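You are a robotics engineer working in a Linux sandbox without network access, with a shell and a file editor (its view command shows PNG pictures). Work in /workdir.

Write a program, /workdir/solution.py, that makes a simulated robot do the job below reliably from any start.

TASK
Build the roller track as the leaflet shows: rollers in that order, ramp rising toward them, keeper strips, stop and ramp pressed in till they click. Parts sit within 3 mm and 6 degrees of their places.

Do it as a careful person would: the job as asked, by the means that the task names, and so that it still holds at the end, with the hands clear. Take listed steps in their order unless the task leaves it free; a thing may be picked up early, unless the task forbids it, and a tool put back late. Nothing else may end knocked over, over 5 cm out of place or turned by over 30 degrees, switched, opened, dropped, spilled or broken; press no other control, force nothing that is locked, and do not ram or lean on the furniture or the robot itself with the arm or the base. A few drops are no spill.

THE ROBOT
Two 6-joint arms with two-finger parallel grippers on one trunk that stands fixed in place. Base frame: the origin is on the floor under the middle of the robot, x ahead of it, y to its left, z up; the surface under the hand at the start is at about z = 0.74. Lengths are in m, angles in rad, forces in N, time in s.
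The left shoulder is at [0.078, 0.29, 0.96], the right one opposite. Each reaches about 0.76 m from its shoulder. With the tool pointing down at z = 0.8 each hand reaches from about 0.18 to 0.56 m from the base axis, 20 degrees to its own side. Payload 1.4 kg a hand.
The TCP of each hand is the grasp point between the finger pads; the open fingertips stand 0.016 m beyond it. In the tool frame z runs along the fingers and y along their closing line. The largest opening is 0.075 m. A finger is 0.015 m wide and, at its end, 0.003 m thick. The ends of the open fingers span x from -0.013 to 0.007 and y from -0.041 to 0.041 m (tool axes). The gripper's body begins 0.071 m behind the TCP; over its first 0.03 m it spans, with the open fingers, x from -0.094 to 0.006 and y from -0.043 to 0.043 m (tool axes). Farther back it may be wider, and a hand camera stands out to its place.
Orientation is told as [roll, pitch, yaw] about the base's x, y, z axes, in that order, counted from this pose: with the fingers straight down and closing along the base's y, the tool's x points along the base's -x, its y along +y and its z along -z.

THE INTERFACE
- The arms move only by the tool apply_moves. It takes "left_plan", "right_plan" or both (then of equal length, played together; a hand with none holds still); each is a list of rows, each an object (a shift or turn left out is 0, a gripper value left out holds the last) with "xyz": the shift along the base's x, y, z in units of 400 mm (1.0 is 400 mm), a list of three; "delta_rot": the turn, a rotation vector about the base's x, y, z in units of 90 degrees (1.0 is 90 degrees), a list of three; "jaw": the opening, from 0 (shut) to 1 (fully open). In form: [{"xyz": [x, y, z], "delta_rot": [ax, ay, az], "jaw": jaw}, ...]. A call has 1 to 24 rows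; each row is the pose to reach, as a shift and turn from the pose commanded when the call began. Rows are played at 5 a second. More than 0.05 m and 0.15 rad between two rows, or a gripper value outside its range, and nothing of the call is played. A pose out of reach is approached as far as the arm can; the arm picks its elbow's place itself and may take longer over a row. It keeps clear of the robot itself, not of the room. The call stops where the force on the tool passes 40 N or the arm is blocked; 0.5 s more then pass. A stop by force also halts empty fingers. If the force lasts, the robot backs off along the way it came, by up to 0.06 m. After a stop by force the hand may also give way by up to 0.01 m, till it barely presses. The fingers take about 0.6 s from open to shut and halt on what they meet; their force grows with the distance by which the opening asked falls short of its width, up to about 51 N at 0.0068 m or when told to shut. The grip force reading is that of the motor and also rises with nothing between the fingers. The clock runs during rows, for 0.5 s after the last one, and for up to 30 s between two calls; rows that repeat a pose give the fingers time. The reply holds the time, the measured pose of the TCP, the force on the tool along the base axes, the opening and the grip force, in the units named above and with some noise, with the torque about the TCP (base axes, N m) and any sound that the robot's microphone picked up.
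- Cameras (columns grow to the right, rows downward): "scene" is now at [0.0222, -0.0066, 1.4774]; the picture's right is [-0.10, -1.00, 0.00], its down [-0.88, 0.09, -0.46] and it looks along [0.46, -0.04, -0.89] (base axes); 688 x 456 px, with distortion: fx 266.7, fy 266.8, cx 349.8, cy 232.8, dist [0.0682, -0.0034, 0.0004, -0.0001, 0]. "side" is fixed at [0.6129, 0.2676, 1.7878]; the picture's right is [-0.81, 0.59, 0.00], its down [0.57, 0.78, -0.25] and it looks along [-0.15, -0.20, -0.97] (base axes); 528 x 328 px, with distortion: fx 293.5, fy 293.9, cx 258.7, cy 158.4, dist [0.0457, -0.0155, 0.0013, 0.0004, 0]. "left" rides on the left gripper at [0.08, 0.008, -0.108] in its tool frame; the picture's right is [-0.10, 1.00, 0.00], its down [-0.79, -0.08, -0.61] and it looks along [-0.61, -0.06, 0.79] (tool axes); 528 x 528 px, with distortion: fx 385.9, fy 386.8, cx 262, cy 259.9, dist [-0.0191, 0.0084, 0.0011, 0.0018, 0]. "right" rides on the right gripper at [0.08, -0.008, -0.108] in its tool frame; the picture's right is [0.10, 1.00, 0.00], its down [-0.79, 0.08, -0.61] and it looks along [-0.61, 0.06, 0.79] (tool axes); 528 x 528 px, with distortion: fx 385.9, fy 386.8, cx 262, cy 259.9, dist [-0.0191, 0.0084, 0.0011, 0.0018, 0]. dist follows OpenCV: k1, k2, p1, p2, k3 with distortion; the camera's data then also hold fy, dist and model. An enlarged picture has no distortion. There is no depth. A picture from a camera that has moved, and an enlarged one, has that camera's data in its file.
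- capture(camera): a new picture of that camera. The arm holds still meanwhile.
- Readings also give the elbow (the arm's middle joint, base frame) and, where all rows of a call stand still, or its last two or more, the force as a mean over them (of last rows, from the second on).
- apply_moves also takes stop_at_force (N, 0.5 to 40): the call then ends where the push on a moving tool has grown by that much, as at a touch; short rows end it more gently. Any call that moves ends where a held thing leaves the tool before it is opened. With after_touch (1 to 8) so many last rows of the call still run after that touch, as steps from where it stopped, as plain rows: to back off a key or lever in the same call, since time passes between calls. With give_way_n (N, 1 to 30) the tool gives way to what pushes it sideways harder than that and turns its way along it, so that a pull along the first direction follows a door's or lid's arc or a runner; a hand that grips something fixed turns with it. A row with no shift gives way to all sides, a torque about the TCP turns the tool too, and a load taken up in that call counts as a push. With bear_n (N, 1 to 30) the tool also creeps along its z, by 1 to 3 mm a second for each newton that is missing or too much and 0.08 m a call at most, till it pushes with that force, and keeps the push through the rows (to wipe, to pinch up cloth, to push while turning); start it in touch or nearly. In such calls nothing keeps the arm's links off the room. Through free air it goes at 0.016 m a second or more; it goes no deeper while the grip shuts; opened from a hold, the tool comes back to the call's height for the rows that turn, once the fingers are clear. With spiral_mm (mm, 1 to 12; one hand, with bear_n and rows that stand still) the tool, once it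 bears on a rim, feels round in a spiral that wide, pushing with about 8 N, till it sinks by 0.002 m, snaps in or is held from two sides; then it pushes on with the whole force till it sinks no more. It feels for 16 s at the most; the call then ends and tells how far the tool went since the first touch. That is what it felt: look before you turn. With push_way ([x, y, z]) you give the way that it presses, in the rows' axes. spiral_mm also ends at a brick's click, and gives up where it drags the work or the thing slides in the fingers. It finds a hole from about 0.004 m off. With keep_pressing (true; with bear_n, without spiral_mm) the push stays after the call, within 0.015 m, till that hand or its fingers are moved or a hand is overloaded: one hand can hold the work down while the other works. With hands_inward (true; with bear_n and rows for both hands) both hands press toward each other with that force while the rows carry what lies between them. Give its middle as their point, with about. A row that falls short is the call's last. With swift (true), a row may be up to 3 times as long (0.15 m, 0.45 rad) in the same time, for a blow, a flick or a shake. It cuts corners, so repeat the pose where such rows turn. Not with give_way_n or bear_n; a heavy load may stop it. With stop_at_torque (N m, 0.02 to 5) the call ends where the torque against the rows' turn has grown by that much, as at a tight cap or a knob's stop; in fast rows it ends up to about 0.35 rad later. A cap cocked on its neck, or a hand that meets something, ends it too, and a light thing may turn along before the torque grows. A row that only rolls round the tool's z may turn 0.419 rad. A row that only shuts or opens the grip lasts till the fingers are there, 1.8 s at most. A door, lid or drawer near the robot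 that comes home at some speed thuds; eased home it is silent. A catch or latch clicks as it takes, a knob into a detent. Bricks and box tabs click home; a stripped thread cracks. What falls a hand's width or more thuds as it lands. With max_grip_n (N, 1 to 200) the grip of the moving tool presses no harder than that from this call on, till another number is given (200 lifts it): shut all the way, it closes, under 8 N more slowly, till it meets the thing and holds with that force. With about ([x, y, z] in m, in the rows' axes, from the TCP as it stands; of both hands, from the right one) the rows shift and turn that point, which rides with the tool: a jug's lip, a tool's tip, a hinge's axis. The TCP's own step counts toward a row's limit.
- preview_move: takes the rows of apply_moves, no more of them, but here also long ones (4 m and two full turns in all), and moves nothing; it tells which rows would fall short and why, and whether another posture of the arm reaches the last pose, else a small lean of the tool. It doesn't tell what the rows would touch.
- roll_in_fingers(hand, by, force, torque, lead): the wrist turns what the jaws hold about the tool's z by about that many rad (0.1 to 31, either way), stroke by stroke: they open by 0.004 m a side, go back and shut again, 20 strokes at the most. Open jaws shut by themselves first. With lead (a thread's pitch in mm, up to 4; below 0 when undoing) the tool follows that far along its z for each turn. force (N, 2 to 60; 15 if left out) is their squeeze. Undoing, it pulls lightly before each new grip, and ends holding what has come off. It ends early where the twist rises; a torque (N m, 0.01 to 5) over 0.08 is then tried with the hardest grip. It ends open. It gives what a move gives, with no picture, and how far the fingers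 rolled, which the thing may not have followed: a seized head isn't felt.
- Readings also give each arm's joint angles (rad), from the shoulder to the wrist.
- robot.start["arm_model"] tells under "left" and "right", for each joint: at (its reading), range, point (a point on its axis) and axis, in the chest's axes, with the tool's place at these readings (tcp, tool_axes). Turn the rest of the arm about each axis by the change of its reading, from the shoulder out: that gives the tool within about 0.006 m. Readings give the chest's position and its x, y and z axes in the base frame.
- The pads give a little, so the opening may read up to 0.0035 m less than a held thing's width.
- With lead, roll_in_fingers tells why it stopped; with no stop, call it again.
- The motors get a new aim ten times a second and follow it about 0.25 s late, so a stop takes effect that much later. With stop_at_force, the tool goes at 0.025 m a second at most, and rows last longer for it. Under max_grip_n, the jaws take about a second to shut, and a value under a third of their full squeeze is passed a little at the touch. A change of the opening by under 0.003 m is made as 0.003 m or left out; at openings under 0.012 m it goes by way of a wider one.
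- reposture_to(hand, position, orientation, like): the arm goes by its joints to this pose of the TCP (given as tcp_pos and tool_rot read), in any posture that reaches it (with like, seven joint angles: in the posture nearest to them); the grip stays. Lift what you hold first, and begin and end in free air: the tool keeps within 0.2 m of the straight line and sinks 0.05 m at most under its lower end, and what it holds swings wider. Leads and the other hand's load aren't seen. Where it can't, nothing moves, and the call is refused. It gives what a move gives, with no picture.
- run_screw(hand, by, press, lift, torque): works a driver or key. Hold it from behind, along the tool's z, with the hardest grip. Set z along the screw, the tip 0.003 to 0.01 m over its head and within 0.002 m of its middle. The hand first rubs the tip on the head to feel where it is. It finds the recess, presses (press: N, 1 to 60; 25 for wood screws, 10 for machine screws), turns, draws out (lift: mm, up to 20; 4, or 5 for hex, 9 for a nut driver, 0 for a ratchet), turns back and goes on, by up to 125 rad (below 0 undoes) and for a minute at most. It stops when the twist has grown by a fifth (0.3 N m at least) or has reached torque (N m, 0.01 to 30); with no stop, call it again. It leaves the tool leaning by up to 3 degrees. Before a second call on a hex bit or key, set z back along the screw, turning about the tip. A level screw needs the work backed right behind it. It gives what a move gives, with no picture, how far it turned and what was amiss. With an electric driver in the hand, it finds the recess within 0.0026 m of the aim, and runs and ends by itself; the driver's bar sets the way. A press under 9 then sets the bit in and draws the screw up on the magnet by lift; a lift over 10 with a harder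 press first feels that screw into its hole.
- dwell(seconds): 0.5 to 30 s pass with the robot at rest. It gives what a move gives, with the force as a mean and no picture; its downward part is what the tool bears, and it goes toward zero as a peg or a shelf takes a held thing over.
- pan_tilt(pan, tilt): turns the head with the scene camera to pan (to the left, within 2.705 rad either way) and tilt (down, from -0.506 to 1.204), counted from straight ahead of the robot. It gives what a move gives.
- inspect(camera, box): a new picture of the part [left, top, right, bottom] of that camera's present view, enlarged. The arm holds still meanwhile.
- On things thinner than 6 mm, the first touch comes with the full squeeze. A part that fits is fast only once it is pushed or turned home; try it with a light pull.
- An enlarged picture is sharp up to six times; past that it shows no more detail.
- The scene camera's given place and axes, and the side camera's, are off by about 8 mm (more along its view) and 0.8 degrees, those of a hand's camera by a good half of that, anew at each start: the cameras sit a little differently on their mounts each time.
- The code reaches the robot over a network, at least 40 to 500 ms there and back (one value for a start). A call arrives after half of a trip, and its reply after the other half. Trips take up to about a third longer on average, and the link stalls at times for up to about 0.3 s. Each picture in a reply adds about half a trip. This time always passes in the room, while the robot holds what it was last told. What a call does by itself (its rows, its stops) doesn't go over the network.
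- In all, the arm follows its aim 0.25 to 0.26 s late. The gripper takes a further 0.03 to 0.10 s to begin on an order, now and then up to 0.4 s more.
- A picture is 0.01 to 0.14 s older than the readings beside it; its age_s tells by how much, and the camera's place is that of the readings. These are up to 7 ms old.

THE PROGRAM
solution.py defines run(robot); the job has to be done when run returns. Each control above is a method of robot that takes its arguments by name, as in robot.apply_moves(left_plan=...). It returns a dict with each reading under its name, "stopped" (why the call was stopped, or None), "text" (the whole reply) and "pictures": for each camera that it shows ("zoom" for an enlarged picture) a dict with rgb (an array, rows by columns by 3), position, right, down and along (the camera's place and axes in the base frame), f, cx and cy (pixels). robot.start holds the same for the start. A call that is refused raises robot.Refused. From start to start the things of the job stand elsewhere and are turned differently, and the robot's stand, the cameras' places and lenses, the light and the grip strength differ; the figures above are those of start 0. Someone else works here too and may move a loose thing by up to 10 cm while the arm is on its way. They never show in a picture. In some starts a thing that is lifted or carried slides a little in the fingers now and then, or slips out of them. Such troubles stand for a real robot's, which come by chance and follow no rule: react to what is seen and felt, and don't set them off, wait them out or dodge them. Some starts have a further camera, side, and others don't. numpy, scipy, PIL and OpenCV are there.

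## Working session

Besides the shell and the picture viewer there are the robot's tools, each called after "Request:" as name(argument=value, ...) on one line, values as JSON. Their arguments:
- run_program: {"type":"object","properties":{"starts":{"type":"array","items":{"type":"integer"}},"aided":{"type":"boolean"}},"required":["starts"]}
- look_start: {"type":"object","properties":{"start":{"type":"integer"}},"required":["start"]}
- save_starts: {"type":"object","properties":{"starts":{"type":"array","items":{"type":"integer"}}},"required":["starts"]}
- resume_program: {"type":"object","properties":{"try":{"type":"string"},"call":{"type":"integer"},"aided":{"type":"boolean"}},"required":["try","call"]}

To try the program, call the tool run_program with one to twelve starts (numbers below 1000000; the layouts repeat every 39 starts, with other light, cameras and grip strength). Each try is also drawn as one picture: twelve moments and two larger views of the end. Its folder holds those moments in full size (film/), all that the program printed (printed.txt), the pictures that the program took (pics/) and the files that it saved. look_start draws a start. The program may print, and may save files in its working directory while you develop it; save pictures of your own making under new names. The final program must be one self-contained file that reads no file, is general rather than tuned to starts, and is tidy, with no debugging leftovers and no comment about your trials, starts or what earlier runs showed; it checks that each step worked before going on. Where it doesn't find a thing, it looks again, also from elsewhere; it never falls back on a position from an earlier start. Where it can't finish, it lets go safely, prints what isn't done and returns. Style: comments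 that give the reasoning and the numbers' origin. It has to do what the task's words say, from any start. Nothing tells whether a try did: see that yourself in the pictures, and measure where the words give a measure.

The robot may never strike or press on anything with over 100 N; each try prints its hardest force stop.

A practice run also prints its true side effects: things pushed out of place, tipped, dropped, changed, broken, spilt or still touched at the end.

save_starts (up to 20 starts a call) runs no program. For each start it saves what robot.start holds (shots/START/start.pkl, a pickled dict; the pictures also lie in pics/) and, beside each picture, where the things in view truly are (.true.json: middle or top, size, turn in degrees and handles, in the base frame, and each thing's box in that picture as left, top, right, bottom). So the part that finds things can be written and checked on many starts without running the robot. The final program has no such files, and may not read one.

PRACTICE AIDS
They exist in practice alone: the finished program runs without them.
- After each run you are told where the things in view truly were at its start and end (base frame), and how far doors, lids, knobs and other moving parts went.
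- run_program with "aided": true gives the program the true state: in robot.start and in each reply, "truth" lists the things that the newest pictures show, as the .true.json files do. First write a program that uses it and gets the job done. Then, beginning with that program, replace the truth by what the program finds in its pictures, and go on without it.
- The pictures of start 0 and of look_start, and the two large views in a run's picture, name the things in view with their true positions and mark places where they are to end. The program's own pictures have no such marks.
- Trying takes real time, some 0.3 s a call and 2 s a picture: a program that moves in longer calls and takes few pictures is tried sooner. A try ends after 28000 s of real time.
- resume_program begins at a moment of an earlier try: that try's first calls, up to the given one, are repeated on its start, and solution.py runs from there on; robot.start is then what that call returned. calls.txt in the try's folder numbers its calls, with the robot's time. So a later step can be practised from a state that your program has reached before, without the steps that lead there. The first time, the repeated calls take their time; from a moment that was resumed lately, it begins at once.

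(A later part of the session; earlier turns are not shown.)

```bash
cd /workdir; cat src/65* src/70* src/75*
```

```text
# ---------------------------------------------------------------- planning

NEVER = 1000.0
TIP_COSTS = np.array([NEVER, 8, 3, 1.2, 0.5, 0.1, 0])  # by the number of MARGINS kept
BODY_COSTS = np.array([NEVER, NEVER, 8, 4, 1.5, 0.4, 0])
SPARE = 0.008  # the fingers open this much wider than the part
HAND_HULL = make_gripper(FULL_GAP).hull
MEETINGS = {}  # tables of meeting_costs, which take seconds to work out


def carried(T, P):
    """The points P (n, 3), or a set for each pose, moved by each of the poses T."""
    return P @ T[:, :3, :3].transpose(0, 2, 1) + T[:, None, :3, 3]


def reach_costs(arm, T):
    leeway = arm.leeway(T)
    slant = np.arccos(np.clip(-T[..., 2, 2], -1, 1))
    return np.where(leeway > 0.06, 3 * np.clip(1 - leeway / 0.3, 0, 1) ** 2 + slant ** 2, NEVER)


def hand_costs(arm, terrain, T, width, spare=SPARE):
    """What it costs the arm to stand at the poses T and to open and shut there."""
    costs = reach_costs(arm, T)
    tip = np.tile(FINGER_POINTS[:, 2] > -0.012, 2)
    for step in ("body", "open", "shut"):
        i = np.flatnonzero(costs < NEVER)
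        P = carried(T[i], BODY_POINTS if step == "body" else finger_points(width[i] + spare * (step == "open")))
        room, high = terrain.room(P), P[..., 2] - TABLE
        tips = tip if step != "body" else np.zeros(len(BODY_POINTS), bool)
        cost = np.where(tips, TIP_COSTS[room] + NEVER * (high < -1.5 * MM), BODY_COSTS[room] + NEVER * (high < 0.005))
        costs[i] += cost.max(1, initial=0) * (0.5 if step != "body" else 1) + NEVER * (cost >= NEVER).any(1)
    return costs


class HandField:
    """Distance from a hand, looked up in a 3 mm grid."""
    LOW, STEP = np.array([-0.125, -0.09, -0.23]), 0.003
    grids = {}

    @classmethod
    def gap(cls, gap, P):
        key = round(gap / MM)
        if key not in cls.grids:
            solid = np.ones((88, 61, 93), bool)
            solid[tuple(np.round((np.vstack([make_gripper(gap).skin(0.003)]) - cls.LOW) / cls.STEP).astype(int).T)] = False
            cls.grids[key] = (distance_transform_edt(solid) * cls.STEP).astype(np.float32)
        grid = cls.grids[key]
        at = np.clip(((P - cls.LOW) / cls.STEP + 0.5).astype(np.int32), 0, np.array(grid.shape) - 1)
        return grid[at[..., 0], at[..., 1], at[..., 2]]


def meeting_costs(held, widths, taking, width):
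    """What it costs for a second hand to take a part by `taking` while the first holds it, for each of `held`."""
    costs = np.zeros(len(held))
    P = np.vstack([finger_points(width + k * SPARE)[::4] for k in (0, 2)] + [BODY_POINTS[::3]])
    P = apply(taking, np.vstack([P, P[P[:, 2] > 0] - 0.03 * UP]))  # with its way in
    for w in np.unique(widths):
        i = np.flatnonzero(widths == w)
        room = HandField.gap(w + SPARE, carried(np.linalg.inv(held[i]), P)).min(1)
        costs[i] = np.where(room > 0.007, 2 * np.clip(1 - room / 0.025, 0, 1), NEVER)
    return costs


def meeting_places(kind):
    """Poses in which one hand can offer a part to the other, well above the bench."""
    turns = [(yaw, pitch, roll) for yaw, pitch in ((0, 0), (0, -20), (0, 20), (25, 0), (-25, 0))
             for roll in (-45, 45, -20, 20, -70, 70)] + [(0, 0, 0), (90, 0, 0), (60, 0, 0), (-60, 0, 0)]
    for x in (0.32, 0.39):
        for yaw, pitch, roll in turns:
            for spin in range(0, 360, 180 if kind is KEEPER else 90):
                R = rot_z(yaw * DEG) @ rot_y(pitch * DEG) @ rot_x(roll * DEG) @ rot_z(spin * DEG)
                yield pose(R, [x, 0, TABLE + 0.12] - R @ kind.middle)


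class Plan:
    """The cheapest ways to get a part to one of its goals: straight, by setting it down and taking
    it anew, or from hand to hand. A stop on the way is (what, the part's pose there, cost)."""

    def __init__(self, bench, part, goals):
        self.arms, self.part, self.grasps = bench.arms, part, GRASPS[part.shape]
        self.terrain = bench.terrain(part)
        self.bench = bench
        self.stops = [("goal", T, 0.0) for T in goals]
        g = self.grasps
        self.takers = np.flatnonzero(g.square & (g.width < 0.02 if part.kind is KEEPER else True))
        self.costs = [self.stop_costs(arm, g.held, g.width, self.stops) for arm in self.arms]
        self.meet, self.wide = None, False

    def widen(self):
        """Takes in the stops on the way, for up to two changes of grip."""
        g, kind = self.grasps, self.part.kind
        more = [("rest", T, 5.0) for T in self.bench.resting_places(self.part, self.terrain)]
        if not kind.round:
            more += [("air", T, 5.0) for T in meeting_places(kind)]
        self.stops, self.wide = self.stops + more, True
        self.costs = [np.vstack([c, self.stop_costs(arm, g.held, g.width, more)]) for arm, c in zip(self.arms, self.costs)]
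        self.meet = self.meetings(g.held, g.width)
        self.onward = [np.full((len(self.stops), len(self.takers)), NEVER)] * 2
        for _ in range(2):
            to_go = [self.to_go(k, self.costs[k], self.meet).min(0) for k in (0, 1)]
            self.onward = [(c + g.cost + v)[:, self.takers] for c, v in zip(self.costs, to_go)]
        return self

    def meetings(self, held, widths):
        if self.part.kind.round:
            return None
        key = (self.part.shape, held.tobytes())
        if key not in MEETINGS:
            g = self.grasps
            MEETINGS[key] = np.array([meeting_costs(held, widths, g.at[i], g.width[i]) for i in self.takers]).T
        return MEETINGS[key]

    def stop_costs(self, arm, held, widths, stops):
        rows = []
        for what, T, cost in stops:
            tools = T @ held
            if what == "air":
                wrist = carried(tools, -WRIST_TO_TCP[None])[:, 0] - apply(T, self.part.kind.middle)
                low = carried(tools, HAND_HULL)[..., 2].min(1) < TABLE + 0.07
                rows.append(cost / 2 + reach_costs(arm, tools) + NEVER * (low | (wrist[:, 1] * SIDE[arm.hand] < 0.02)))
            else:
                # From an upright hand the camera sees best whether the part lies over its place.
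                slanted = 8 * (1 + tools[:, 2, 2]) * (what == "goal")
                rows.append(cost / 2 + slanted + hand_costs(arm, self.terrain, tools, widths, SPARE / 2))
        return np.reshape(rows, (len(stops), len(held)))

    def to_go(self, k, costs, meet):
        """For each stop and grasp of arm k, the cost of all that remains if that stop is next."""
        total = costs.copy()
        for s, (what, _, _) in enumerate(self.stops):
            if what == "rest":
                total[s] += min(self.onward[0][s].min(), self.onward[1][s].min())
            elif what == "air":
                good = self.onward[1 - k][s] < NEVER
                total[s] += (meet[:, good] + self.onward[1 - k][s, good]).min(1, initial=NEVER)
        return total

    def picks(self):
        """Cost of the whole way for each arm and grasp, from where the part lies."""
        g = self.grasps
        return np.array([hand_costs(arm, self.terrain, self.part.T @ g.at, g.span) + g.cost
                         + self.to_go(k, self.costs[k], self.meet).min(0) for k, arm in enumerate(self.arms)])

    def next_stop(self, arm):
        """For the part as the arm now holds it: cost, what, the part's pose there, and the other hand's grasp."""
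        k, held, widths = self.arms.index(arm), inv(arm.grip)[None], np.array([arm.width])
        meet = None if self.meet is None else self.meetings(held, widths)
        total = self.to_go(k, self.stop_costs(arm, held, widths, self.stops), meet)[:, 0]
        s = total.argmin()
        what, T, _ = self.stops[s]
        return total[s], what, T, self.takers[(meet[0] + self.onward[1 - k][s]).argmin()] if what == "air" else None


# ---------------------------------------------------------------- the bench as the robot knows it

PARTS = [KEEPER] * 4 + [ROLLERS["blue"]] + [ROLLERS["red"]] * 2 + [ROLLERS["white"]] * 5 + [CARTON_STOP, ENTRY_RAMP]


def tool_turn(yaw, out=0.0, lean=0.0):
    """Tool orientation by its yaw, its tilt away from the camera's side and its lean, in degrees."""
    return rot_z(yaw * DEG) @ rot_y(-out * DEG) @ rot_x(lean * DEG) @ DOWN


class Bench:
    def __init__(self, robot):
        self.link = Link(robot)
        self.arms = [Arm(self.link, hand) for hand in HANDS]
        self.tall = np.zeros(GRID, np.float32)
        self.fixtures, self.parts = [], []

    @property
    def things(self):
        """All that lies on the bench."""
        return self.fixtures + [p for p in self.parts if all(p is not arm.held for arm in self.arms)]

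    @property
    def channel(self):
        return self.fixtures[0]

    def move_channel(self, T):
        self.channel.T = T
        for part in self.parts:
            if part.seat is not None:
                part.T = T @ part.seat

    def other(self, arm):
        return self.arms[1 - self.arms.index(arm)]

    def terrain(self, *without):
        return Terrain(self.tall, [t for t in self.things if t not in without])

    def resting_places(self, part, terrain):
        """Where a part can be set down on its way: a roller in a free notch, others on free mat."""
        others = [t for t in self.things if t is not part]
        if part.kind.round:
            return [T @ twin for T in cradles([self.channel]) for twin in SPINS
                    if all(norm(t.middle - T[:3, 3]) > 0.03 for t in others if t.kind.round)]
        if part.kind is KEEPER:
            return []
        free = (terrain.maps[..., 0] < TABLE) & self.mat
        room = cv2.distanceTransform(free.astype(np.uint8), cv2.DIST_L2, 3)
        rows, cols = np.indices(GRID)
        places = []
        for x, y in ((0.33, 0.45), (0.33, 0.2), (0.3, 0), (0.33, -0.2), (0.33, -0.45)):
            r, c = cell(np.array([x, y]))
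            merit = np.minimum(room, 70) - 0.25 * np.hypot(rows - r, cols - c)
            r, c = np.unravel_index(merit.argmax(), GRID)
            if room[r, c] > 40:
                places += [pose(rot_z(yaw), [VIEW_X[1] - r * MM, VIEW_Y[1] - c * MM, TABLE]) @ rest
                           for yaw in np.arange(0, 360, 45) * DEG for rest in part.kind.rests[:2]]
        return places

    def park(self, arm):
        """Out of the scene camera's view and of the other arm's way."""
        side = SIDE[arm.hand]
        goal = pose(tool_turn(45 * side), [0.2, 0.52 * side, 1.0])
        if apart(arm.T, goal)[0] > 0.03:
            arm.travel(goal, self.terrain(), 0.03)

    def overview(self):
        """The bench from above: the scene camera's whole view, and seven enlarged parts of it."""
        for arm in self.arms:
            self.park(arm)
        whole = self.link.picture("scene")
        pictures = [whole]
        half = 0.31 * whole.f[0] * np.array([1, whole.size[1] / whole.size[0]])
        for x, y in [(0.29, y) for y in (0.47, 0.16, -0.16, -0.47)] + [(0.63, y) for y in (0.38, 0, -0.38)]:
            u = np.clip(whole.pixels(np.array([x, y, TABLE])), half + 1, whole.size - half - 1)
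            pictures.append(self.link.picture("scene", np.r_[u - half, u + half]))
        return top_view(pictures)

    def survey(self):
        self.link.call("pan_tilt", pan=0.0, tilt=1.0)
        view = self.overview()
        self.area, cards = bench_area(view)
        self.fixtures = find_fixtures(view, self.area)
        self.eye, self.mat = view.at, on_grid(view, self.area) > 0
        self.parts = find_parts(view, self.area, PARTS, self.fixtures)
        self.tall = tall_things(view, self.area, cards, self.things)
        return view

    def sight_poses(self, arm):
        """Views of the fixtures, with the wrist in all the ways that the work will need."""
        side = SIDE[arm.hand]
        ends = [apply(self.channel.T, [x, 0, 0.02]) for x in (-0.15, 0.15)]
        end, middle = max(ends, key=lambda p: p[1] * side), self.channel.middle
        rack, holder = [max((t.middle for t in self.fixtures if t.kind is kind), key=lambda p: p[1] * side, default=end)
                        for kind in (ROLLER_RACK, STRIP_HOLDER)]
        for point, yaw, out, lean, distance in (
                (end, -20, 0, 0, 0.36), (end, 0, 20, 0, 0.27), (end, 40, 0, -15, 0.28), (rack, 80, 0, 0, 0.27),
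                (rack, 0, -10, 15, 0.28), (end, -50, -15, 0, 0.29), (end, -90, 0, 0, 0.25), (holder, -90, 0, 25, 0.26),
                (middle, -80, 25, 10, 0.26), (middle, -40, 10, -20, 0.27), (middle, -10, 30, 0, 0.25),
                (end, 0, -10, 0, 0.25)):
            yield view_pose(arm, tool_turn(yaw * side, out, lean * side), point, distance)

    def calibrate(self):
        calibration = Calibration(self.arms, self.fixtures)
        terrain = self.terrain()
        for arm in self.arms:
            for gap in (0.02, FULL_GAP):
                arm.fingers(gap)
                note(arm.hand, "fingers", calibration.see_fingers(arm))
            for i, T in enumerate(self.sight_poses(arm)):
                T = moved(T, UP * max(0.0, terrain.shortfall(apply(T, hand_points(FULL_GAP))) + 0.055))
                if arm.leeway(T) > 0.08:
                    arm.travel(T, terrain, 0.055)
                    arm.settle(T, tries=1)
                    pic = arm.look()
                    pic.hand = own_hand(arm)
                    was = pic.at
                    r = calibration.see_fixtures(arm, pic, self.parts)
                    note(i, r, np.round(log_pose(inv(was) @ pic.at) * ([1e3] * 3 + [1 / DEG] * 3), 1))
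                    keep("cal", pic, arm)
            self.park(arm)
        return calibration


# ---------------------------------------------------------------- close looks with a hand's camera

def other_stances(part):
    """The other ways to lie that would cover about the same patch of mat."""
    kind, T = part.kind, part.T
    level = T[:3, np.argmin(np.abs(T[2, :3]))]
    frame = pose(rot_z(heading(level)), part.middle)
    P = apply(inv(frame) @ T, part.shape.hull)
    found = [T]
    for rest in kind.rests:
        for quarter in range(4):
            R = pose(rot_z(quarter * np.pi / 2)) @ rest
            S = frame @ shift(*(P.min(0) + P.max(0))[:2] / 2, P[:, 2].min()) @ R
            alike = np.abs(np.ptp(apply(R, part.shape.hull), axis=0) - np.ptp(P, axis=0))[:2].max() < 0.013
            if alike and all(apart(S, other @ twin)[1] > 30 * DEG for other in found for twin in kind.twins):
                found.append(S)
    return [] if kind.round else found[1:]


class Sight:
    """A picture of a hand's camera, and what can be measured in it."""

    def __init__(self, bench, arm):
        self.bench, self.arm, self.pic = bench, arm, arm.look()
        self.tool = arm.T
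        other = bench.other(arm)
        self.hands = [own_hand(arm), (make_gripper(other.gap), inv(self.pic.at) @ other.T, 3 * MM)]

    def hiders(self, thing):
        things = self.bench.things + [self.arm.held] * (self.arm.held is not None)
        return self.hands + hiders_in(self.pic, [t for t in things if t is not thing])

    def fit(self, thing, T, spread):
        """The thing's pose near T, and how well that explains the picture."""
        hiders = self.hiders(thing)
        fit = fit_shape(self.pic, thing.shape, inv(self.pic.at) @ T, spread, hiders)
        # From near by the edges tell more than the colour, which the hand's shadow changes.
        colour = 1.0 if thing.kind is TRACK else 0.3 + 0.7 * painted(self.pic, thing.kind, fit.T, hiders)[0]
        score = fit.share * colour - 0.002 * fit.strain
        return self.pic.at @ fit.T, score * min(1.0, fit.seen / 150)

    def loose(self, part):
        """Sets a lying part's pose right; tells whether it was found."""
        fits = []
        for k, T in enumerate([part.T] + other_stances(part)):
            T, score = self.fit(part, T, play(part.kind, T, [0.003, 0.003, 0.0009], np.array([1.5, 1.5, 3]) * DEG))
            fits.append((score - 0.04 * (k > 0), T))
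        score, T = max(fits, key=lambda f: f[0])
        note(" loose", part.kind.name, np.round([f[0] for f in fits], 2), mmdeg(T @ inv(part.T) @ pose(None, part.middle))[3:], np.round((apply(T, part.kind.middle) - part.middle) * 1e3, 1))
        keep("loose", self.pic, self.arm, items=[(part.kind.name, T)])
        if score > 0.35:
            part.T = T
        return score > 0.35

    def offered(self, part):
        """The same for a part in the other hand. Its distance is better known from the arms than from the picture."""
        T, score = self.fit(part, part.T, play(part.kind, part.T, [0.002, 0.002, 0.0005], 1.5 * DEG, self.tool[:3, :3]))
        note(" offered %.2f" % score, mmdeg(pose(self.tool[:3, :3].T) @ shift(*-part.middle) @ T @ inv(part.T) @ pose(self.tool[:3, :3], part.middle)))
        keep("offered", self.pic, self.arm, items=[(part.kind.name, T)])
        if score > 0.3:
            part.T = T
        return score > 0.3

    def held(self):
        """Measures how the part sits in the fingers. It can slide and swing between the pads, not leave their plane."""
        arm, part, best = self.arm, self.arm.held, (0.0, None)
        slid = arm.grip @ inv(arm.meant)
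        flat = pose(rot_y(log_rot(slid[:3, :3])[1]), slid[:3, 3] * [1, 0, 1]) @ arm.meant
        pivot = apply(self.tool, [0, 0, 0.01])
        for k, (grip, shifts, turns) in enumerate(((flat, [1.5, 0.15, 1], [0.2, 2, 0.2]), (flat, [5, 0.2, 4], [0.3, 10, 0.3]),
                                                   (arm.grip, [4, 2, 4], [10, 8, 8]))):
            T = self.tool @ grip
            spread = play(part.kind, T, np.multiply(shifts, MM), np.multiply(turns, DEG), self.tool[:3, :3], pivot)
            if part.kind is KEEPER and abs(grip[1, 1]) < 0.7:  # held by its edges, a strip can also roll
                spread = np.c_[spread, play(part.kind, T, 0, 4 * DEG, T[:3, :3], pivot)[:, 3]]
            seen, score = self.fit(part, T, spread)
            best = max(best, (score - 0.04 * k, seen), key=lambda f: f[0])
            if best[0] > 0.6:
                break
        note(" held", "%.2f" % best[0], "gap %.1f" % (arm.gap * 1e3), best[1] is not None and mmdeg(shift(0, 0, -0.01) @ inv(self.tool) @ best[1] @ inv(arm.grip) @ shift(0, 0, 0.01)))
        keep("held", self.pic, self.arm, items=[(part.kind.name, best[1] if best[1] is not None else T)])
        if best[0] > 0.3:
            arm.grip = inv(self.tool) @ best[1]
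        part.T = self.tool @ arm.grip
        return best[0] > 0.3

    def channel(self, seat):
        """Where a seat in the channel lies as this arm sees it, or None; the channel's pose follows."""
        channel = self.bench.channel
        T = channel.T
        spread = play(TRACK, T, [0.002, 0.002, 0.001], np.array([0.3, 0.3, 0.5]) * DEG, pivot=(T @ seat)[:3, 3])
        T, score = self.fit(channel, T, spread)
        note(" channel", "%.2f" % score, mmdeg(inv(channel.T @ shift(*seat[:3, 3])) @ T @ shift(*seat[:3, 3])))
        LOG[-1].setdefault("items", []).append(("channel", T))
        if score < 0.5:
            return None
        R, p = rot_z(heading(T[:3, 0])), (T @ seat)[:3, 3]
        self.bench.move_channel(pose(R, [*(p - R @ seat[:3, 3])[:2], TABLE]))
        return T @ seat
```

```bash
cd /workdir; cat src/80*; cat dev/dbg.py dev/x_6.py dev/x_1.py dev/offline.py dev/t_plan.py
```

```text
# ---------------------------------------------------------------- taking, passing and putting parts

class Fitting:
    """How a part goes into its seat (mm). rim: the height over the seat at which it can first catch;
    drop: where it is let go; deep: from this height on it finds its way alone; outward: its aim's
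    shift off the channel's middle; top: where it is pressed."""

    def __init__(self, rim, drop, deep, search, outward=0.0, top=None):
        self.rim, self.drop, self.deep, self.outward, self.top = rim * MM, drop * MM, deep * MM, outward * MM, top
        self.search = np.array([*search, 0]) * MM


FITS = {ROLLER: Fitting(14, 0, 2.5, (1, 0.5)), STRIP: Fitting(29, 5, 13, (1, 0.5), 0.9, 39),
        STOP: Fitting(29, 4, 12, (0.7, 0.4), top=71), RAMP: Fitting(29, 10, 14, (0.7, 0.4), top=37)}
SEARCH = [(0, 0, 0)] * 4 + [(x, y, 0) for x, y in ((0, 1), (0, -1), (1, 0), (-1, 0), (1, 1), (-1, -1), (0, 2), (0, -2))]


def clear_of(terrain, T, points):
    """The tool's pose straight above T in which these points of it are clear of everything."""
    return moved(T, UP * max(0.0, terrain.shortfall(apply(T, points))))


class Handler:
    def __init__(self, bench):
        self.bench, self.arms = bench, bench.arms

    def close_on(self, arm, part, grasps, i):
        arm.fingers(0.0)
        note(" gap %.1f of %.1f force %.0f" % (arm.gap * 1e3, grasps.width[i] * 1e3, arm.read("finger_force")))
        # The pads give by up to 3.5 mm.
        if not grasps.width[i] - 0.005 < arm.gap < grasps.span[i] + 0.003:
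            raise Trouble(f"the fingers missed the {part.kind.name}")
        # The pads turn and centre the part; in their plane it stays where they found it.
        off = (inv(arm.T) @ part.T @ grasps.at[i])[:3, 3] * [1, 0, 1]
        arm.held, arm.width = part, grasps.width[i]
        arm.grip = arm.meant = shift(*off) @ inv(grasps.held[i])

    def check_hold(self, arm):
        sight = Sight(self.bench, arm)
        if arm.gap < arm.width - 0.005 or not sight.held():
            raise Trouble(f"the {arm.held.kind.name} slipped")
        return sight

    def pick(self, plan):
        bench, part, g = self.bench, plan.part, plan.grasps
        for _ in range(3):
            costs = plan.picks()
            if costs.min() >= NEVER:
                raise Trouble(f"no way to take the {part.kind.name}")
            k, i = np.unravel_index(costs.argmin(), costs.shape)
            arm, T = self.arms[k], part.T @ g.at[i]
            note("pick", part.kind.name, arm.hand, "cost %.1f" % costs.min(), describe(part.kind, i))
            bench.park(bench.other(arm))
            hover = moved(clear_of(bench.terrain(), T, hand_points(FULL_GAP)), 0.012 * UP)
            arm.travel(moved(hover, RUN_UP * UP), bench.terrain(), jaw=FULL_GAP)
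            arm.settle(hover, tries=1)
            if not Sight(bench, arm).loose(part):
                raise Trouble(f"the {part.kind.name} is not where it was")
            far, turn = apart(T, part.T @ g.at[i])
            if far < 0.007 and turn < 8 * DEG:
                break
        T, gap = part.T @ g.at[i], min(g.span[i] + SPARE, FULL_GAP)
        start = clear_of(bench.terrain(), T, hand_points(gap))
        arm.fingers(gap)
        arm.settle(start)
        # A lying strip's edges are 4 and 5 mm high; only a touch gets the fingertips surely that low.
        arm.glide(start, moved(T, -0.008 * UP) if part.kind is KEEPER and abs(part.T[2, 2]) < 0.5 else T)
        note(" down", np.round((arm.T - T)[:3, 3] * 1e3, 1), arm.read("ft_force"))
        if (arm.T - T)[2, 3] > 0.004:
            raise Trouble(f"the fingers met something beside the {part.kind.name}")
        self.close_on(arm, part, g, i)
        arm.nudge(0.05 * UP, 6)
        self.check_hold(arm)
        return arm

    def hand_over(self, giver, T, grasps, i):
        bench, part, taker = self.bench, giver.held, self.bench.other(giver)
        terrain = bench.terrain()
        giver.travel(T @ inv(giver.grip), terrain)
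        giver.settle(T @ inv(giver.grip), tries=1)
        self.check_hold(giver)
        at, gap = part.T @ grasps.at[i], min(grasps.width[i] + 3 * SPARE, FULL_GAP)
        back = -at[:3, 2]
        taker.travel(moved(at, 0.12 * back), terrain, jaw=gap)
        taker.retreat = back
        taker.settle(moved(at, 0.04 * back), back=back, tries=1)
        self.check_hold(giver)
        if not Sight(bench, taker).offered(part):
            raise Trouble(f"the {part.kind.name} doesn't show to the other hand")
        at = part.T @ grasps.at[i]
        start = moved(at, 0.022 * back)
        taker.settle(start, back=back)
        taker.glide(start, at)
        note(" in", np.round((taker.T - at)[:3, 3] * 1e3, 1))
        self.close_on(taker, part, grasps, i)
        taker.retreat = None
        giver.fingers(min(giver.width + 2 * SPARE, FULL_GAP))
        giver.held = None
        giver.nudge(-0.1 * giver.T[:3, 2], 6)
        bench.park(giver)
        self.check_hold(taker)
        return taker

    def line_up(self, arm, goal, seat):
        """Holds the part just above its goal and gives that goal as a picture shows it, with the part."""
        for _ in range(3):
            T = goal @ inv(arm.grip)
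            points = np.vstack([hand_points(arm.gap), apply(arm.grip, arm.held.kind.skin)])
            above = clear_of(self.bench.terrain(), T, points)
            if apart(arm.T, above)[0] > 0.05:
                arm.travel(moved(above, RUN_UP * UP), self.bench.terrain())
            arm.settle(above, tries=2)
            sight = self.check_hold(arm)
            if seat is not None:
                goal = sight.channel(seat)
                if goal is None:
                    raise Trouble("the channel is not where it was")
            far, turn = apart(T, goal @ inv(arm.grip))
            if far < 0.003 and turn < 2 * DEG:
                break
        return goal, (above - T)[2, 3]

    def let_go(self, arm, spare=SPARE):
        part = arm.held
        part.T = arm.T @ arm.grip
        arm.fingers(arm.width + spare)
        arm.held = None
        arm.nudge(0.04 * UP, 6)

    def sink(self, arm, T, rim, deep, lift):
        """Lowers the part toward T in short stages; gives how far above T it got stuck (0: it is deep enough)."""
        levels = list(np.arange(rim - 0.006, 0.002, -0.007)) + [0.0, -0.005]
        arm.approach(moved(T, levels[0] * UP), run=lift + 0.012 - levels[0])
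        for level, lower in zip(levels, levels[1:] + [None]):
            high = (arm.T - T)[2, 3]
            note("   sink %.0f" % (level * 1e3), np.round((arm.T - T)[:3, 3] * 1e3, 1), arm.read("ft_force"))
            if high < 0.0025 or level <= 0 and high < deep:
                return 0.0
            # Friction alone leaves the hand up to 7 mm short of its aim.
            if high - level > 0.009 or lower is None:
                return high
            arm.glide(moved(T, level * UP), moved(T, lower * UP), 0.004)

    def insert(self, arm, seat):
        """Puts the part into its seat. The fits leave 0.4 mm a side, and the hand lands that far off by
        chance; so a part that comes down on a rim is lifted and brought again, a little beside."""
        part, fit = arm.held, FITS[arm.held.shape]
        outward = np.array([0, np.sign(seat[1, 3]), 0]) * fit.outward
        for attempt, beside in enumerate(SEARCH):
            aim = moved(seat, outward + np.multiply(beside, fit.search) + fit.drop * UP)
            if attempt % 3 == 0:
                goal, lift = self.line_up(arm, self.bench.channel.T @ aim, aim)
                channel = goal @ inv(aim)
            T = channel @ aim @ inv(arm.grip)
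            stuck = self.sink(arm, T, fit.rim - fit.drop, fit.deep - fit.drop, lift)
            if not stuck:
                break
            arm.learn(moved(T, stuck * UP))
            arm.glide(moved(T, (stuck - 0.009) * UP), moved(T, lift * UP))
        else:
            raise Trouble(f"the {part.kind.name} doesn't go in")
        note("inserted", attempt)
        self.let_go(arm, SPARE * 0.6)
        part.T = self.bench.channel.T @ (shift(*seat[:3, 3]) if part.kind.round else seat)
        arm.fingers(max(arm.gap, 0.04))
        if not Sight(self.bench, arm).loose(part):
            raise Trouble(f"the {part.kind.name} is not in its seat")
        note("seated off", mmdeg(inv(self.bench.channel.T @ (shift(*seat[:3, 3]) if part.kind.round else seat)) @ part.T))

    def set_down(self, arm, goal):
        goal, lift = self.line_up(arm, goal, None)
        self.sink(arm, goal @ inv(arm.grip), 0.006, 0.0, lift)
        self.let_go(arm)

    def press(self, part):
        """Presses a part home with the shut fingertips; tells whether it snapped."""
        bench, fit = self.bench, FITS[part.shape]
        tools = np.array([part.T @ pose(rot_z(yaw)) @ tool_on(fit.top * UP, Y, -UP) for yaw in np.arange(4) * np.pi / 2])
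        costs = np.array([hand_costs(arm, bench.terrain(part), tools, np.zeros(len(tools)), 0) for arm in self.arms])
        k, i = np.unravel_index(costs.argmin(), costs.shape)
        arm, T = self.arms[k], tools[i]
        note("press", part.kind.name, arm.hand, np.round(costs, 1))
        bench.park(bench.other(arm))
        above = moved(T, 0.012 * UP)
        arm.travel(moved(above, RUN_UP * UP), bench.terrain(), jaw=0.0)
        arm.settle(above)
        snaps, depth, at = bench.link.snaps, 0.01, above
        while bench.link.snaps == snaps and depth < 0.12:
            at, was = moved(T, -depth * UP), at
            arm.glide(was, at, 0.005)
            force = norm(arm.read("ft_force"))
            note("   press %.0f" % (depth * 1e3), np.round((arm.T - T)[:3, 3] * 1e3, 1), arm.read("ft_force"))
            if force > 33:
                break
            depth += np.clip((34 - force) * depth / max(force, 5) / 2, 0.003, 0.012)
        arm.glide(at, moved(above, 0.02 * UP), 0.004)
        return bench.link.snaps > snaps

    def move(self, part, seats):
        """Takes a part a stage toward one of the seats."""
        bench, fit = self.bench, FITS[part.shape]
        seats = [seat @ twin for seat in seats for twin in part.kind.twins]
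        plan = Plan(bench, part, [bench.channel.T @ moved(seat, fit.drop * UP) for seat in seats])
        if plan.picks().min() > 6:
            plan.widen()
        arm = self.pick(plan)
        while True:
            cost, what, T, i = plan.next_stop(arm)
            if cost >= NEVER and not plan.wide:
                plan.widen()
                continue
            note("next", what, "cost %.1f" % cost, np.round(T[:3, 3], 3), describe(part.kind, i) if i is not None else "")
            if cost >= NEVER:
                raise Trouble(f"no way on for the {part.kind.name}")
            if what != "air":
                break
            arm = self.hand_over(arm, T, plan.grasps, i)
        if what == "goal":
            seat = moved(inv(bench.channel.T) @ T, -fit.drop * UP)
            self.insert(arm, seat)
            part.seat = shift(*seat[:3, 3]) if part.kind.round else seat
            bench.move_channel(bench.channel.T)
        elif part.kind.round:
            self.insert(arm, inv(bench.channel.T) @ T)
        else:
            self.set_down(arm, T)
import pickle,traceback
np.set_printoptions(precision=4,suppress=True,linewidth=200)
LOG=[]; NOTES=[]; HOOK={}; CNT=[None]
KINDS={k.name:k for k in list(ROLLERS.values())+[KEEPER,CARTON_STOP,ENTRY_RAMP,TRACK,ROLLER_RACK,STRIP_HOLDER]}
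def note(*a):
    NOTES.append(' '.join(str(x) for x in a)); open('notes.txt','a').write(NOTES[-1]+'\n')
def keep(tag,pic,arm=None,**k):
    if tag not in('cal',): note('   #%d'%len(LOG),tag,'call',CNT[0] and CNT[0].n)
    LOG.append(dict(tag=tag,rgb=cv2.imencode('.png',pic.rgb)[1],f=pic.f,c=pic.c,dist=pic.dist,told=pic.told,at=pic.at,q=getattr(pic,'q',None),camera=pic.camera,gap=arm and arm.gap,mount=arm and arm.mount,**k))
def dump(**k): pickle.dump(dict(log=LOG,**k),open('log.pkl','wb'))
def mmdeg(T): return np.round(log_pose(T)*([1e3]*3+[1/DEG]*3),1)
def describe(k,i):
    g=GRASPS[k.shape]; H=g.held[i]; A=g.at[i]
    return 'w%.0f tip%s dir%s lean%.0f'%(g.width[i]*1e3,np.round(apply(H,[0,0,TIP])*1e3).astype(int),np.round(H[:3,2],2),apart(A,H)[1]/DEG)
class Counter:
    def __init__(s,robot,n=0): s.r=robot; s.n=n; s.start=robot.start; s.Refused=robot.Refused; s.truth=None; CNT[0]=s
    def __getattr__(s,name):
        def f(**k):
            s.n+=1; r=getattr(s.r,name)(**k); s.truth=r.get('truth',s.truth)
            extra=[l for l in r.get('text','').split('\n') if name not in('capture','inspect') and not l.startswith(('time_s','left_','right_','chest','head ')) and l.strip()]
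            extra=[l for l in extra if not l.startswith(('Played','truth')) and 'joints allow' not in l and not l.startswith('stops so far')]
            if extra: note('   >>',s.n,name,' | '.join(extra)[:300])
            return r
        return f
def checkpoint(b,tag):
    b.link.call('dwell',seconds=0.5); n=CNT[0].n
    pk=lambda t:(t.kind.name,t.T,t.score,{k:v for k,v in t.__dict__.items() if k not in('kind','shape','T','score')})
    S=dict(n=n,arms=[dict({k:v for k,v in a.__dict__.items() if k not in('link','held')},held=b.parts.index(a.held) if a.held else None) for a in b.arms],
           fixtures=[pk(t) for t in b.fixtures],parts=[pk(t) for t in b.parts],rest={k:v for k,v in b.__dict__.items() if k not in('link','arms','fixtures','parts')})
    import gzip; pickle.dump(S,gzip.open('cp_%s.pkl'%tag,'wb',1)); note('CHECKPOINT',tag,'call',n,'t',b.link.last['time_s'])
def restore(robot,f):
    import gzip; S=pickle.load(gzip.open(f,'rb')); b=Bench(Counter(robot,S['n'])); b.__dict__.update(S['rest'])
    def un(t): x=Thing(KINDS[t[0]],t[1],t[2]); x.__dict__.update(t[3]); return x
    b.fixtures=[un(t) for t in S['fixtures']]; b.parts=[un(t) for t in S['parts']]
    for a,d in zip(b.arms,S['arms']): a.__dict__.update(d); a.lag=LAG.copy(); a.held=None if d['held'] is None else b.parts[d['held']]
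    return b
def truth(name,near=None):
    T=[t for t in CNT[0].truth or [] if name in t['name']]
    if near is not None and T: T=[min(T,key=lambda t:norm(np.subtract(t['centre'],near)))]
    return [(t['centre'],t['yaw'],t['tilt']) for t in T]
def run(robot):
    b=restore(robot,'/workdir/runs/018_start0/cp_strips2.pkl'); t0=time.time()
    try:
        h=Handler(b)
        seats=[shift(x*MM,y*MM,3*MM) for x in(-103,103) for y in(-28,28)]
        for n,p in enumerate(sorted([p for p in b.parts if p.kind is KEEPER and p.seat is None],key=lambda p:-p.T[2,2])):
            while p.seat is None: h.move(p,[S for S in seats if all(u.seat is None or norm((u.seat-S)[:3,3])>.01 for u in b.parts)])
            note('TRUTH',truth('strip',p.middle),truth('channel'),np.round(p.middle,4))
            note('SNAP',h.press(p),truth('strip',p.middle),truth('channel'))
            if n%2: checkpoint(b,'strips4')
        for kind,S in((ENTRY_RAMP,shift(.222,0,.003)),(CARTON_STOP,shift(-.225,0,.003))):
            p=[p for p in b.parts if p.kind is kind][0]
            while p.seat is None: h.move(p,[S])
            note('TRUTH',truth(kind.name,p.middle),truth('channel'),np.round(p.middle,4))
            note('SNAP',h.press(p),truth(kind.name,p.middle),truth('channel'))
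        for a in b.arms: b.park(a)
    except Exception: note(traceback.format_exc()); print('failed')
    finally: print('time',b.link.last['time_s'],time.time()-t0); dump()
def run(robot):
    b=Bench(Counter(robot)); t0=time.time()
    try:
        keep('view',b.survey()); b.calibrate(); checkpoint(b,'cal'); h=Handler(b)
        for name,k in (('blue',7),('red',1),('red',4)):
            p=[p for p in b.parts if p.kind is ROLLERS[name] and p.seat is None][0]
            while p.seat is None: h.move(p,[shift(NOTCHES[k]*MM,0,.025)])
            note('TRUTH',truth('roller',p.middle),truth('channel'),np.round(p.middle,4))
        checkpoint(b,'three')
    except Exception: note(traceback.format_exc()); print('failed')
    finally: print('time',b.link.last['time_s'],time.time()-t0); dump()
exec(open('/workdir/dev/layouts.py').read().split("if __name__")[0])
NM={'track channel':'channel','plain roller':'white roller','brake roller':'red roller','entry roller':'blue roller','keeper strip':'keeper strip','carton stop':'stop','entry ramp':'ramp'}
class Fake:
    def __init__(s,k): s.start=pickle.load(open(f'/workdir/shots/{k}/start.pkl','rb'))
def true_thing(t):
    k=KINDS[NM[t['name']]]; a=t['tilt']*DEG
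    R=rot_z(t['yaw']*DEG)@{KEEPER:rot_x(a),CARTON_STOP:rot_y(a),ENTRY_RAMP:rot_y(-a)}.get(k,np.eye(3))
    return Thing(k,pose(R,t['centre']-R@k.middle))
def layout(s):
    b=Bench(Fake(s)); T=[true_thing(t) for t in things(s) if t['name'] in NM]; R=np.array([t.middle for t in T if t.kind.round]); x0=R[:,0].min()-.305; y0=(R[:,1].max()+R[:,1].min())/2
    b.fixtures=[t for t in T if t.kind is TRACK]+[Thing(k,shift(x0+x,y0+y*j,TABLE)) for k,x,y in((ROLLER_RACK,.404,.335),(STRIP_HOLDER,.515,.135)) for j in(1,-1)]
    b.parts=[t for t in T if t.kind is not TRACK]
    for p in b.parts:
        lo=apply(p.T,p.shape.hull)[:,2].min()-TABLE
        if lo<.0012: p.T=moved(p.T,-lo*UP)
    far=max(x0+.68,max(apply(p.T,p.shape.hull)[:,0].max() for p in b.parts)+.02); x=VIEW_X[1]-np.arange(GRID[0])*MM
    b.tall[:]=np.where(x>far,TABLE+np.minimum(4*(x-far),TALL),0)[:,None]; b.mat=np.zeros(GRID,bool); b.mat[(x>x0+.19)&(x<far),200:-200]=True
    return b
def describe(k,i):
    g=GRASPS[k.shape]; H=g.held[i]; A=g.at[i]
    return 'w%.0f tip%s dir%s lean%.0f'%(g.width[i]*1e3,np.round(apply(H,[0,0,TIP])*1e3).astype(int),np.round(H[:3,2],2),apart(A,H)[1]/DEG)
exec(open('/workdir/dev/offline.py').read())
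def seats(kind):
    if kind is KEEPER: return [shift(x*MM,y*MM,3*MM) for x in(-103,103) for y in(-28,28)]
    return [shift(-225*MM,0,3*MM)] if kind is CARTON_STOP else [shift(222*MM,0,3*MM)]
def story(b,p,goals):
    t0=time.time(); goals=[T@w for T in goals for w in p.kind.twins]
    plan=Plan(b,p,goals); c=plan.picks()
    if c.min()>6: c=plan.widen().picks()
    k,i=np.unravel_index(c.argmin(),c.shape); g=plan.grasps; out='%s %s cost %.1f: %s[%s]'%(p.kind.name,np.round(p.middle[:2],2),c.min(),HANDS[k][0],describe(p.kind,i))
    while c.min()<NEVER:
        a=b.arms[k]; a.grip=inv(g.held[i]); a.width=g.width[i]; cost,what,T,j=plan.next_stop(a); out+=' > %s%s'%(what,np.round(T[:2,3],2))
        if what!='air': out+=' slant %.0f'%(np.arccos(-(T@g.held[i])[2,2])/DEG); break
        k,i=1-k,j; out+=' %s[%s]'%(HANDS[k][0],describe(p.kind,i))
        if len(out)>600: break
    print(out,'%.1fs'%(time.time()-t0)); return c.min(),(T if c.min()<NEVER else None)
if __name__=='__main__':
  for s in map(int,sys.argv[1:]):
    b=layout(s); C=b.channel.T; print('start',s)
    R=[p for p in b.parts if p.kind.round]
    for p,k in zip(sorted(R,key=lambda p:['b','r','w'].index(p.kind.name[0])),(7,1,4,0,2,3,5,6)):
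        T=C@shift(NOTCHES[k]*MM,0,.025); story(b,p,[T]); p.T=T
    for p,S in zip(sorted([p for p in b.parts if p.kind is KEEPER],key=lambda p:-p.T[2,2]),seats(KEEPER)): story(b,p,[C@S]); p.T=C@S
    for p in b.parts:
        if p.kind in(CARTON_STOP,ENTRY_RAMP): story(b,p,[C@seats(p.kind)[0]]); p.T=C@seats(p.kind)[0]
```

```bash
cd /workdir; cat src/30*; cat dev/build.sh; dev/build.sh dev/dbg.py dev/x_6.py
```

```text
# ---------------------------------------------------------------- pictures

BINS = 8  # edge directions told apart in the coarse search
MAT_RGB = np.array([0.6, 0.94, 1.0])  # the mat's colour in a light that makes the white rollers grey


class Picture:
    """One picture with its camera: projection, and maps of where edges lie."""

    def __init__(self, data, camera):
        self.rgb = data["rgb"]
        self.camera = camera
        self.size = np.array(self.rgb.shape[1::-1])
        self.f = np.array([data["f"], data.get("fy", data["f"])], float)
        self.c = np.array([data["cx"], data["cy"]], float)
        self.dist = None if data.get("dist") is None else np.array(data["dist"], float)
        axes = np.array([data["right"], data["down"], data["along"]]).T
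        self.told = pose(Rotation.from_matrix(axes).as_matrix(), data["position"])
        # The root evens out contrast, so that black parts keep their edges.
        self.tone = cv2.GaussianBlur(np.sqrt(self.rgb.astype(np.float32) + 8), (0, 0), 0.8)
        self.at = self.told  # the camera's pose as it is believed to be
        self._nearest = self._grain = self._paints = None

    def project(self, P):
        xy = P[..., :2] / np.maximum(P[..., 2:], 1e-3)
        if self.dist is not None:
            k1, k2, p1, p2, _ = self.dist
            x, y = xy[..., 0], xy[..., 1]
            r = np.minimum(x * x + y * y, 4.0)
            d = 1 + r * (k1 + r * k2)
            xy = np.stack([x * d + 2 * p1 * x * y + p2 * (r + 2 * x * x),
                           y * d + p1 * (r + 2 * y * y) + 2 * p2 * x * y], -1)
        return xy * self.f + self.c

    def rays(self, u):
        xy = (np.asarray(u, float).reshape(-1, 2) - self.c) / self.f
        if self.dist is not None:
            xy = cv2.undistortPoints(xy[:, None], np.eye(3), self.dist)[:, 0]
        return np.c_[xy, np.ones(len(xy))]

    def inside(self, u, border=0):
        return np.all((u >= border) & (u <= self.size - 1 - border), axis=-1)

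    def pixels(self, P):
        """Where points of the base frame show."""
        return self.project(apply(inv(self.at), P))

    def ground(self, u, z):
        """The points at height z that the pixels u show."""
        ray = self.rays(u) @ self.at[:3, :3].T
        return self.at[:3, 3] + ray * (z - self.at[2, 3]) / ray[:, 2:]

    def paint(self, name):
        """Mask of one of the colours on the bench; the limits lie midway between their hues."""
        if self._paints is None:
            rgb = cv2.GaussianBlur(self.rgb, (0, 0), 1.0).astype(np.float32)
            h, s, v = cv2.split(cv2.cvtColor(rgb, cv2.COLOR_RGB2HSV))
            mat = (h > 130) & (h < 210) & (s > 0.17) & (s < 0.6) & (v > 40)
            # The mat is the same in every light, so it serves to take out colour cast and exposure.
            gain = MAT_RGB / (np.median(rgb[mat], axis=0) if mat.mean() > 0.01 else 100 * MAT_RGB)
            blown = rgb.min(2) > 225
            h, s, v = cv2.split(cv2.cvtColor(rgb * gain.astype(np.float32), cv2.COLOR_RGB2HSV))
            h = (h + 40) % 360 - 40
            green = (h > 155) & (h < 208) & (s > 0.25) & ~blown
            vivid = (s > 0.4) & (v > 0.35)
            self._paints = {
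                "mat": green & (v > 0.42), "red": vivid & (h < 8), "orange": vivid & (h >= 8) & (h < 36),
                "yellow": vivid & (h >= 36) & (h < 80), "blue": vivid & (h > 208) & (h < 245),
                "white": ~green & (s < 0.33) & (v > 1.1), "shaded white": ~green & (s < 0.33) & (v > 0.72),
                "black": (v < 0.42) | (~green & ~vivid & (v <= 1.1))}
        return self._paints[name]

    def slopes(self):
        return [cv2.Sobel(self.tone, cv2.CV_32F, *d, scale=1 / 8) for d in ((1, 0), (0, 1))]

    @property
    def grain(self):
        """The slope that noise and the mat's mottle give; an edge must stand out of it."""
        if self._grain is None:
            gx, gy = self.slopes()
            self._grain = max(0.035, float(np.percentile(np.sqrt((gx * gx + gy * gy).sum(2))[::3, ::3], 40)))
        return self._grain

    def nearest_edges(self):
        """For each direction and pixel, the nearest edge pixel of about that direction."""
        if self._nearest is None:
            gx, gy = self.slopes()
            xx, xy, yy = (gx * gx).sum(2), (gx * gy).sum(2), (gy * gy).sum(2)
            angle = 0.5 * np.arctan2(2 * xy, xx - yy)
            strength = np.sqrt(xx + yy)
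            gain = 60 / self.grain
            dx, dy = [np.clip(strength * gain * f(angle), -3e4, 3e4).astype(np.int16) for f in (np.cos, np.sin)]
            edge = cv2.Canny(dx, dy, 130, 240, L2gradient=True) > 0
            self._nearest = np.full((BINS,) + edge.shape + (2,), -999, np.int16)
            for b in range(BINS):
                mask = edge & (np.abs(np.sin(angle - b * np.pi / BINS)) < 0.36)
                if mask.any():
                    label = cv2.distanceTransformWithLabels((~mask).astype(np.uint8), cv2.DIST_L2, 3,
                                                            labelType=cv2.DIST_LABEL_PIXEL)[1]
                    self._nearest[b] = np.argwhere(mask)[:, ::-1].astype(np.int16)[label - 1]
        return self._nearest

    def edge_offsets(self, u, n, reach):
        """How far along the normals n the best edge lies from the pixels u (nan: none)."""
        s = np.arange(-reach - 1.5, reach + 1.51, 0.5)
        along = np.c_[n[:, 1], -n[:, 0]]
        profile = 0
        for k in (-1.5, 0, 1.5):
            m = (u[:, None] + n[:, None] * s[:, None] + along[:, None] * k).astype(np.float32)
            profile = profile + cv2.remap(self.tone, m[..., 0], m[..., 1], cv2.INTER_LINEAR,
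                                          borderMode=cv2.BORDER_REPLICATE) / 3
        g = np.linalg.norm(profile[:, 3:] - profile[:, :-3], axis=2) / 1.5
        s = (s[3:] + s[:-3]) / 2
        mid = g[:, 1:-1]
        peak = (mid >= g[:, 2:]) & (mid > g[:, :-2]) & (mid > 1.8 * self.grain)
        merit = peak * np.minimum(mid / self.grain, 10) * np.exp(-(s[1:-1] / (0.7 * reach)) ** 2)
        j = merit.argmax(1) + 1
        i = np.arange(len(j))
        bend = np.minimum(g[i, j - 1] - 2 * g[i, j] + g[i, j + 1], -1e-6)
        return np.where(merit.max(1) > 0, s[j] + 0.25 * (g[i, j - 1] - g[i, j + 1]) / bend, np.nan)


def outline(pic, shape, T, hiders=(), step=5.0):
    """Points on the edges that show of a shape at T: places, edge directions, weights, outward directions.

    T and the poses of the hiders (shape, pose, margin) are in the camera's frame.
    """
    eye = inv(T)[:3, 3]
    E = shape.edges
    a, d = E[:, :3], E[:, 3:6] - E[:, :3]
    sight = eye - a - d / 2
    span = np.linalg.norm(np.cross(d, unit(sight)), axis=1) / np.linalg.norm(sight, axis=1) * pic.f[0] / step
    count = np.clip(np.round(span), span > 0.4, 200).astype(int)
    i = np.repeat(np.arange(len(E)), count)
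    t = (np.arange(len(i)) - np.repeat(np.cumsum(count) - count, count) + 0.75) / (count[i] + 0.5)
    P, D, E = a[i] + d[i] * t[:, None], unit(d)[i], E[i]
    n1, n2, radius = E[:, 6:9], E[:, 9:12], E[:, 12:13]
    sight = unit(eye - P)
    front1, front2 = [np.einsum("ij,ij->i", n, sight) >= 0 for n in (n1, n2)]
    out = unit(np.cross(D, sight))
    out *= np.sign(np.einsum("ij,ij->i", out, n1 + n2))[:, None]
    rim = front1 != front2
    P = P + radius * np.where(rim[:, None], out, unit(n1 + n2))
    # A rounded edge is tested where the sharp corner of its solid is.
    probe = P + radius * unit(n1 + n2) * 0.75
    w = np.where(rim, E[:, 13], E[:, 14] * front1)
    C = apply(T, P)
    keep = (w > 0) & (C[:, 2] > 0.03) & pic.inside(pic.project(C), 3)
    keep[keep] = ~shape.hides(probe[keep], eye, -0.15 * MM)
    for other, at, margin in hiders:
        back = inv(at)
        keep[keep] = ~other.hides(apply(back, C[keep]), back[:3, 3], margin)
    return P[keep], D[keep], w[keep], (out * rim[:, None])[keep]


def linearise(pic, P, D, T):
    """Pixels, edge normals, and how a small motion in the shape's frame shifts the edges."""
    C = apply(T, P)
    u = pic.project(C)
    flow = np.stack([(pic.project(C + T[:3, k] * 1e-5) - u) / 1e-5 for k in range(3)], -1)
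    t = unit(np.einsum("ijk,ik->ij", flow, D))
    n = np.c_[-t[:, 1], t[:, 0]]
    push = np.einsum("ij,ijk->ik", n, flow)
    return u, n, np.c_[push, np.cross(P, push)]


class Fit:
    """T: pose in the camera's frame. info: what the picture tells of a motion in the shape's
    frame. share: the part of the outline that lies on edges. seen: the outline's length, px."""

    def __init__(self, T, info=None, share=0.0, seen=0.0, strain=0.0):
        self.T, self.share, self.seen, self.strain = T, share, seen, strain
        self.info = np.zeros((6, 6)) if info is None else info


def search(pic, shape, T, spread, hiders, keep):
    """Coarse search round T: the best few distinct values of xi, for poses T * motion(spread @ xi)."""
    P, D, w, _ = outline(pic, shape, T, hiders, 4.0)
    if len(P) < 12:
        return []
    rng = np.random.default_rng(0)
    pick = rng.permutation(len(P))[:350]
    P, D, w = P[pick], D[pick], w[pick]
    u, n, J = linearise(pic, P, D, T)
    J = J @ spread
    sway = float(np.sqrt(np.mean((J * J).sum(1))))
    if sway < 1.0:
        return [np.zeros(spread.shape[1])]
    bins = np.round(np.arctan2(n[:, 1], n[:, 0]) / np.pi * BINS).astype(int) % BINS
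    nearest = pic.nearest_edges()
    P32, top = P.astype(np.float32), pic.size - 1

    def misses(xi, m=len(P)):
        v = xi @ spread.T
        R = (T[:3, :3] @ Rotation.from_rotvec(v[:, 3:]).as_matrix()).astype(np.float32)
        u = pic.project(P32[:m] @ R.transpose(0, 2, 1) + apply(T, v[:, :3])[:, None].astype(np.float32))
        at = np.clip(u + 0.5, 0, top).astype(int)
        return nearest[bins[:m], at[..., 1], at[..., 0]] - u

    def merit(xi, width, m=len(P)):
        miss = (misses(xi, m) ** 2).sum(2)
        return np.exp(-miss / (2 * width ** 2)) @ w[:m] / w[:m].sum() - 0.002 * (xi * xi).sum(1)

    k = spread.shape[1]
    xi = rng.normal(size=(int(np.clip(12 * sway ** 2, 60, 4000)), k)) * 1.2
    xi[0] = 0
    width = float(np.clip(sway / 4, 1.5, 7))
    xi = xi[np.argsort(-merit(xi, width, min(len(P), 160)))[:int(np.clip(5 * sway, 12, 90))]]
    for width in np.geomspace(width, 1.0, 9):
        miss = misses(xi)
        weight = w / (1 + (miss * miss).sum(2) / width ** 2) ** 2 / (width ** 2 * len(P) / 60)
        JW = J.T * weight[:, None]
        pull = JW @ (miss * n).sum(2)[..., None] - xi[..., None]
        xi = xi + np.linalg.solve(JW @ J + np.eye(k), pull)[..., 0]
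    best = []
    for x in xi[np.argsort(-merit(xi, 1.0))]:
        if all(np.sqrt(np.mean((J @ (x - y)) ** 2)) > 1.2 for y in best):
            best.append(x)
        if len(best) == keep:
            break
    return best


def refine(pic, shape, T0, spread, xi, hiders, reaches=(3.0, 2.0, 1.5)):
    """Pull the outline onto the edges next to it, to a fraction of a pixel."""
    P, D, w, out = outline(pic, shape, T0 @ motion(spread @ xi), hiders, 4.0)
    if len(P) < 12:
        return Fit(T0)
    # Neighbouring points err alike, so a whole outline counts as 40 independent ones at most.
    trust = 1 / (0.3 ** 2 * max(1.0, w.sum() / 40))
    # Blur makes a thing look a little fatter or thinner; that must not be taken for distance.
    x = np.r_[xi, 0]
    for reach in reaches:
        u, n, J = linearise(pic, P, D, T0 @ motion(spread @ x[:-1]))
        A = np.c_[J @ spread, 0.3 * np.sign((J[:, :3] * out).sum(1))]
        miss = pic.edge_offsets(u, n, reach) - A[:, -1] * x[-1]
        found = np.isfinite(miss)
        miss, step = np.nan_to_num(miss), np.zeros(len(x))
        for _ in range(3):
            weight = found * w * trust / (1 + ((miss - A @ step) / (0.4 * reach)) ** 2)
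            step = np.linalg.solve((A.T * weight) @ A + np.eye(len(x)), (A.T * weight) @ miss - x)
        x = x + step
    share = (found * w * np.exp(-0.5 * ((miss - A @ step) / 0.7) ** 2)).sum() / w.sum()
    fat = (J.T * weight) @ A[:, -1]
    info = (J.T * weight) @ J - np.outer(fat, fat) / (1 + weight @ A[:, -1] ** 2)
    return Fit(T0 @ motion(spread @ x[:-1]), info, share, 4.0 * w.sum(), float(x @ x))


def fit_shape(pic, shape, T, spread, hiders=(), keep=3):
    """The pose near T that best explains the picture.

    spread (6 x k) holds the standard motions, in the shape's frame, by which T may be off.
    """
    fits = [refine(pic, shape, T, spread, xi, hiders) for xi in search(pic, shape, T, spread, hiders, keep)]
    return max(fits, key=lambda f: f.share - 0.002 * f.strain, default=Fit(T))

#!/bin/bash
# build.sh [experiment.py]: src/* (+ experiment, which may redefine run) -> solution.py
cd /workdir; cat src/*.py > solution.py
for f in "$@"; do printf '\n\n' >> solution.py; cat $f >> solution.py; done
python3 -c "import ast;ast.parse(open('solution.py').read())"
```

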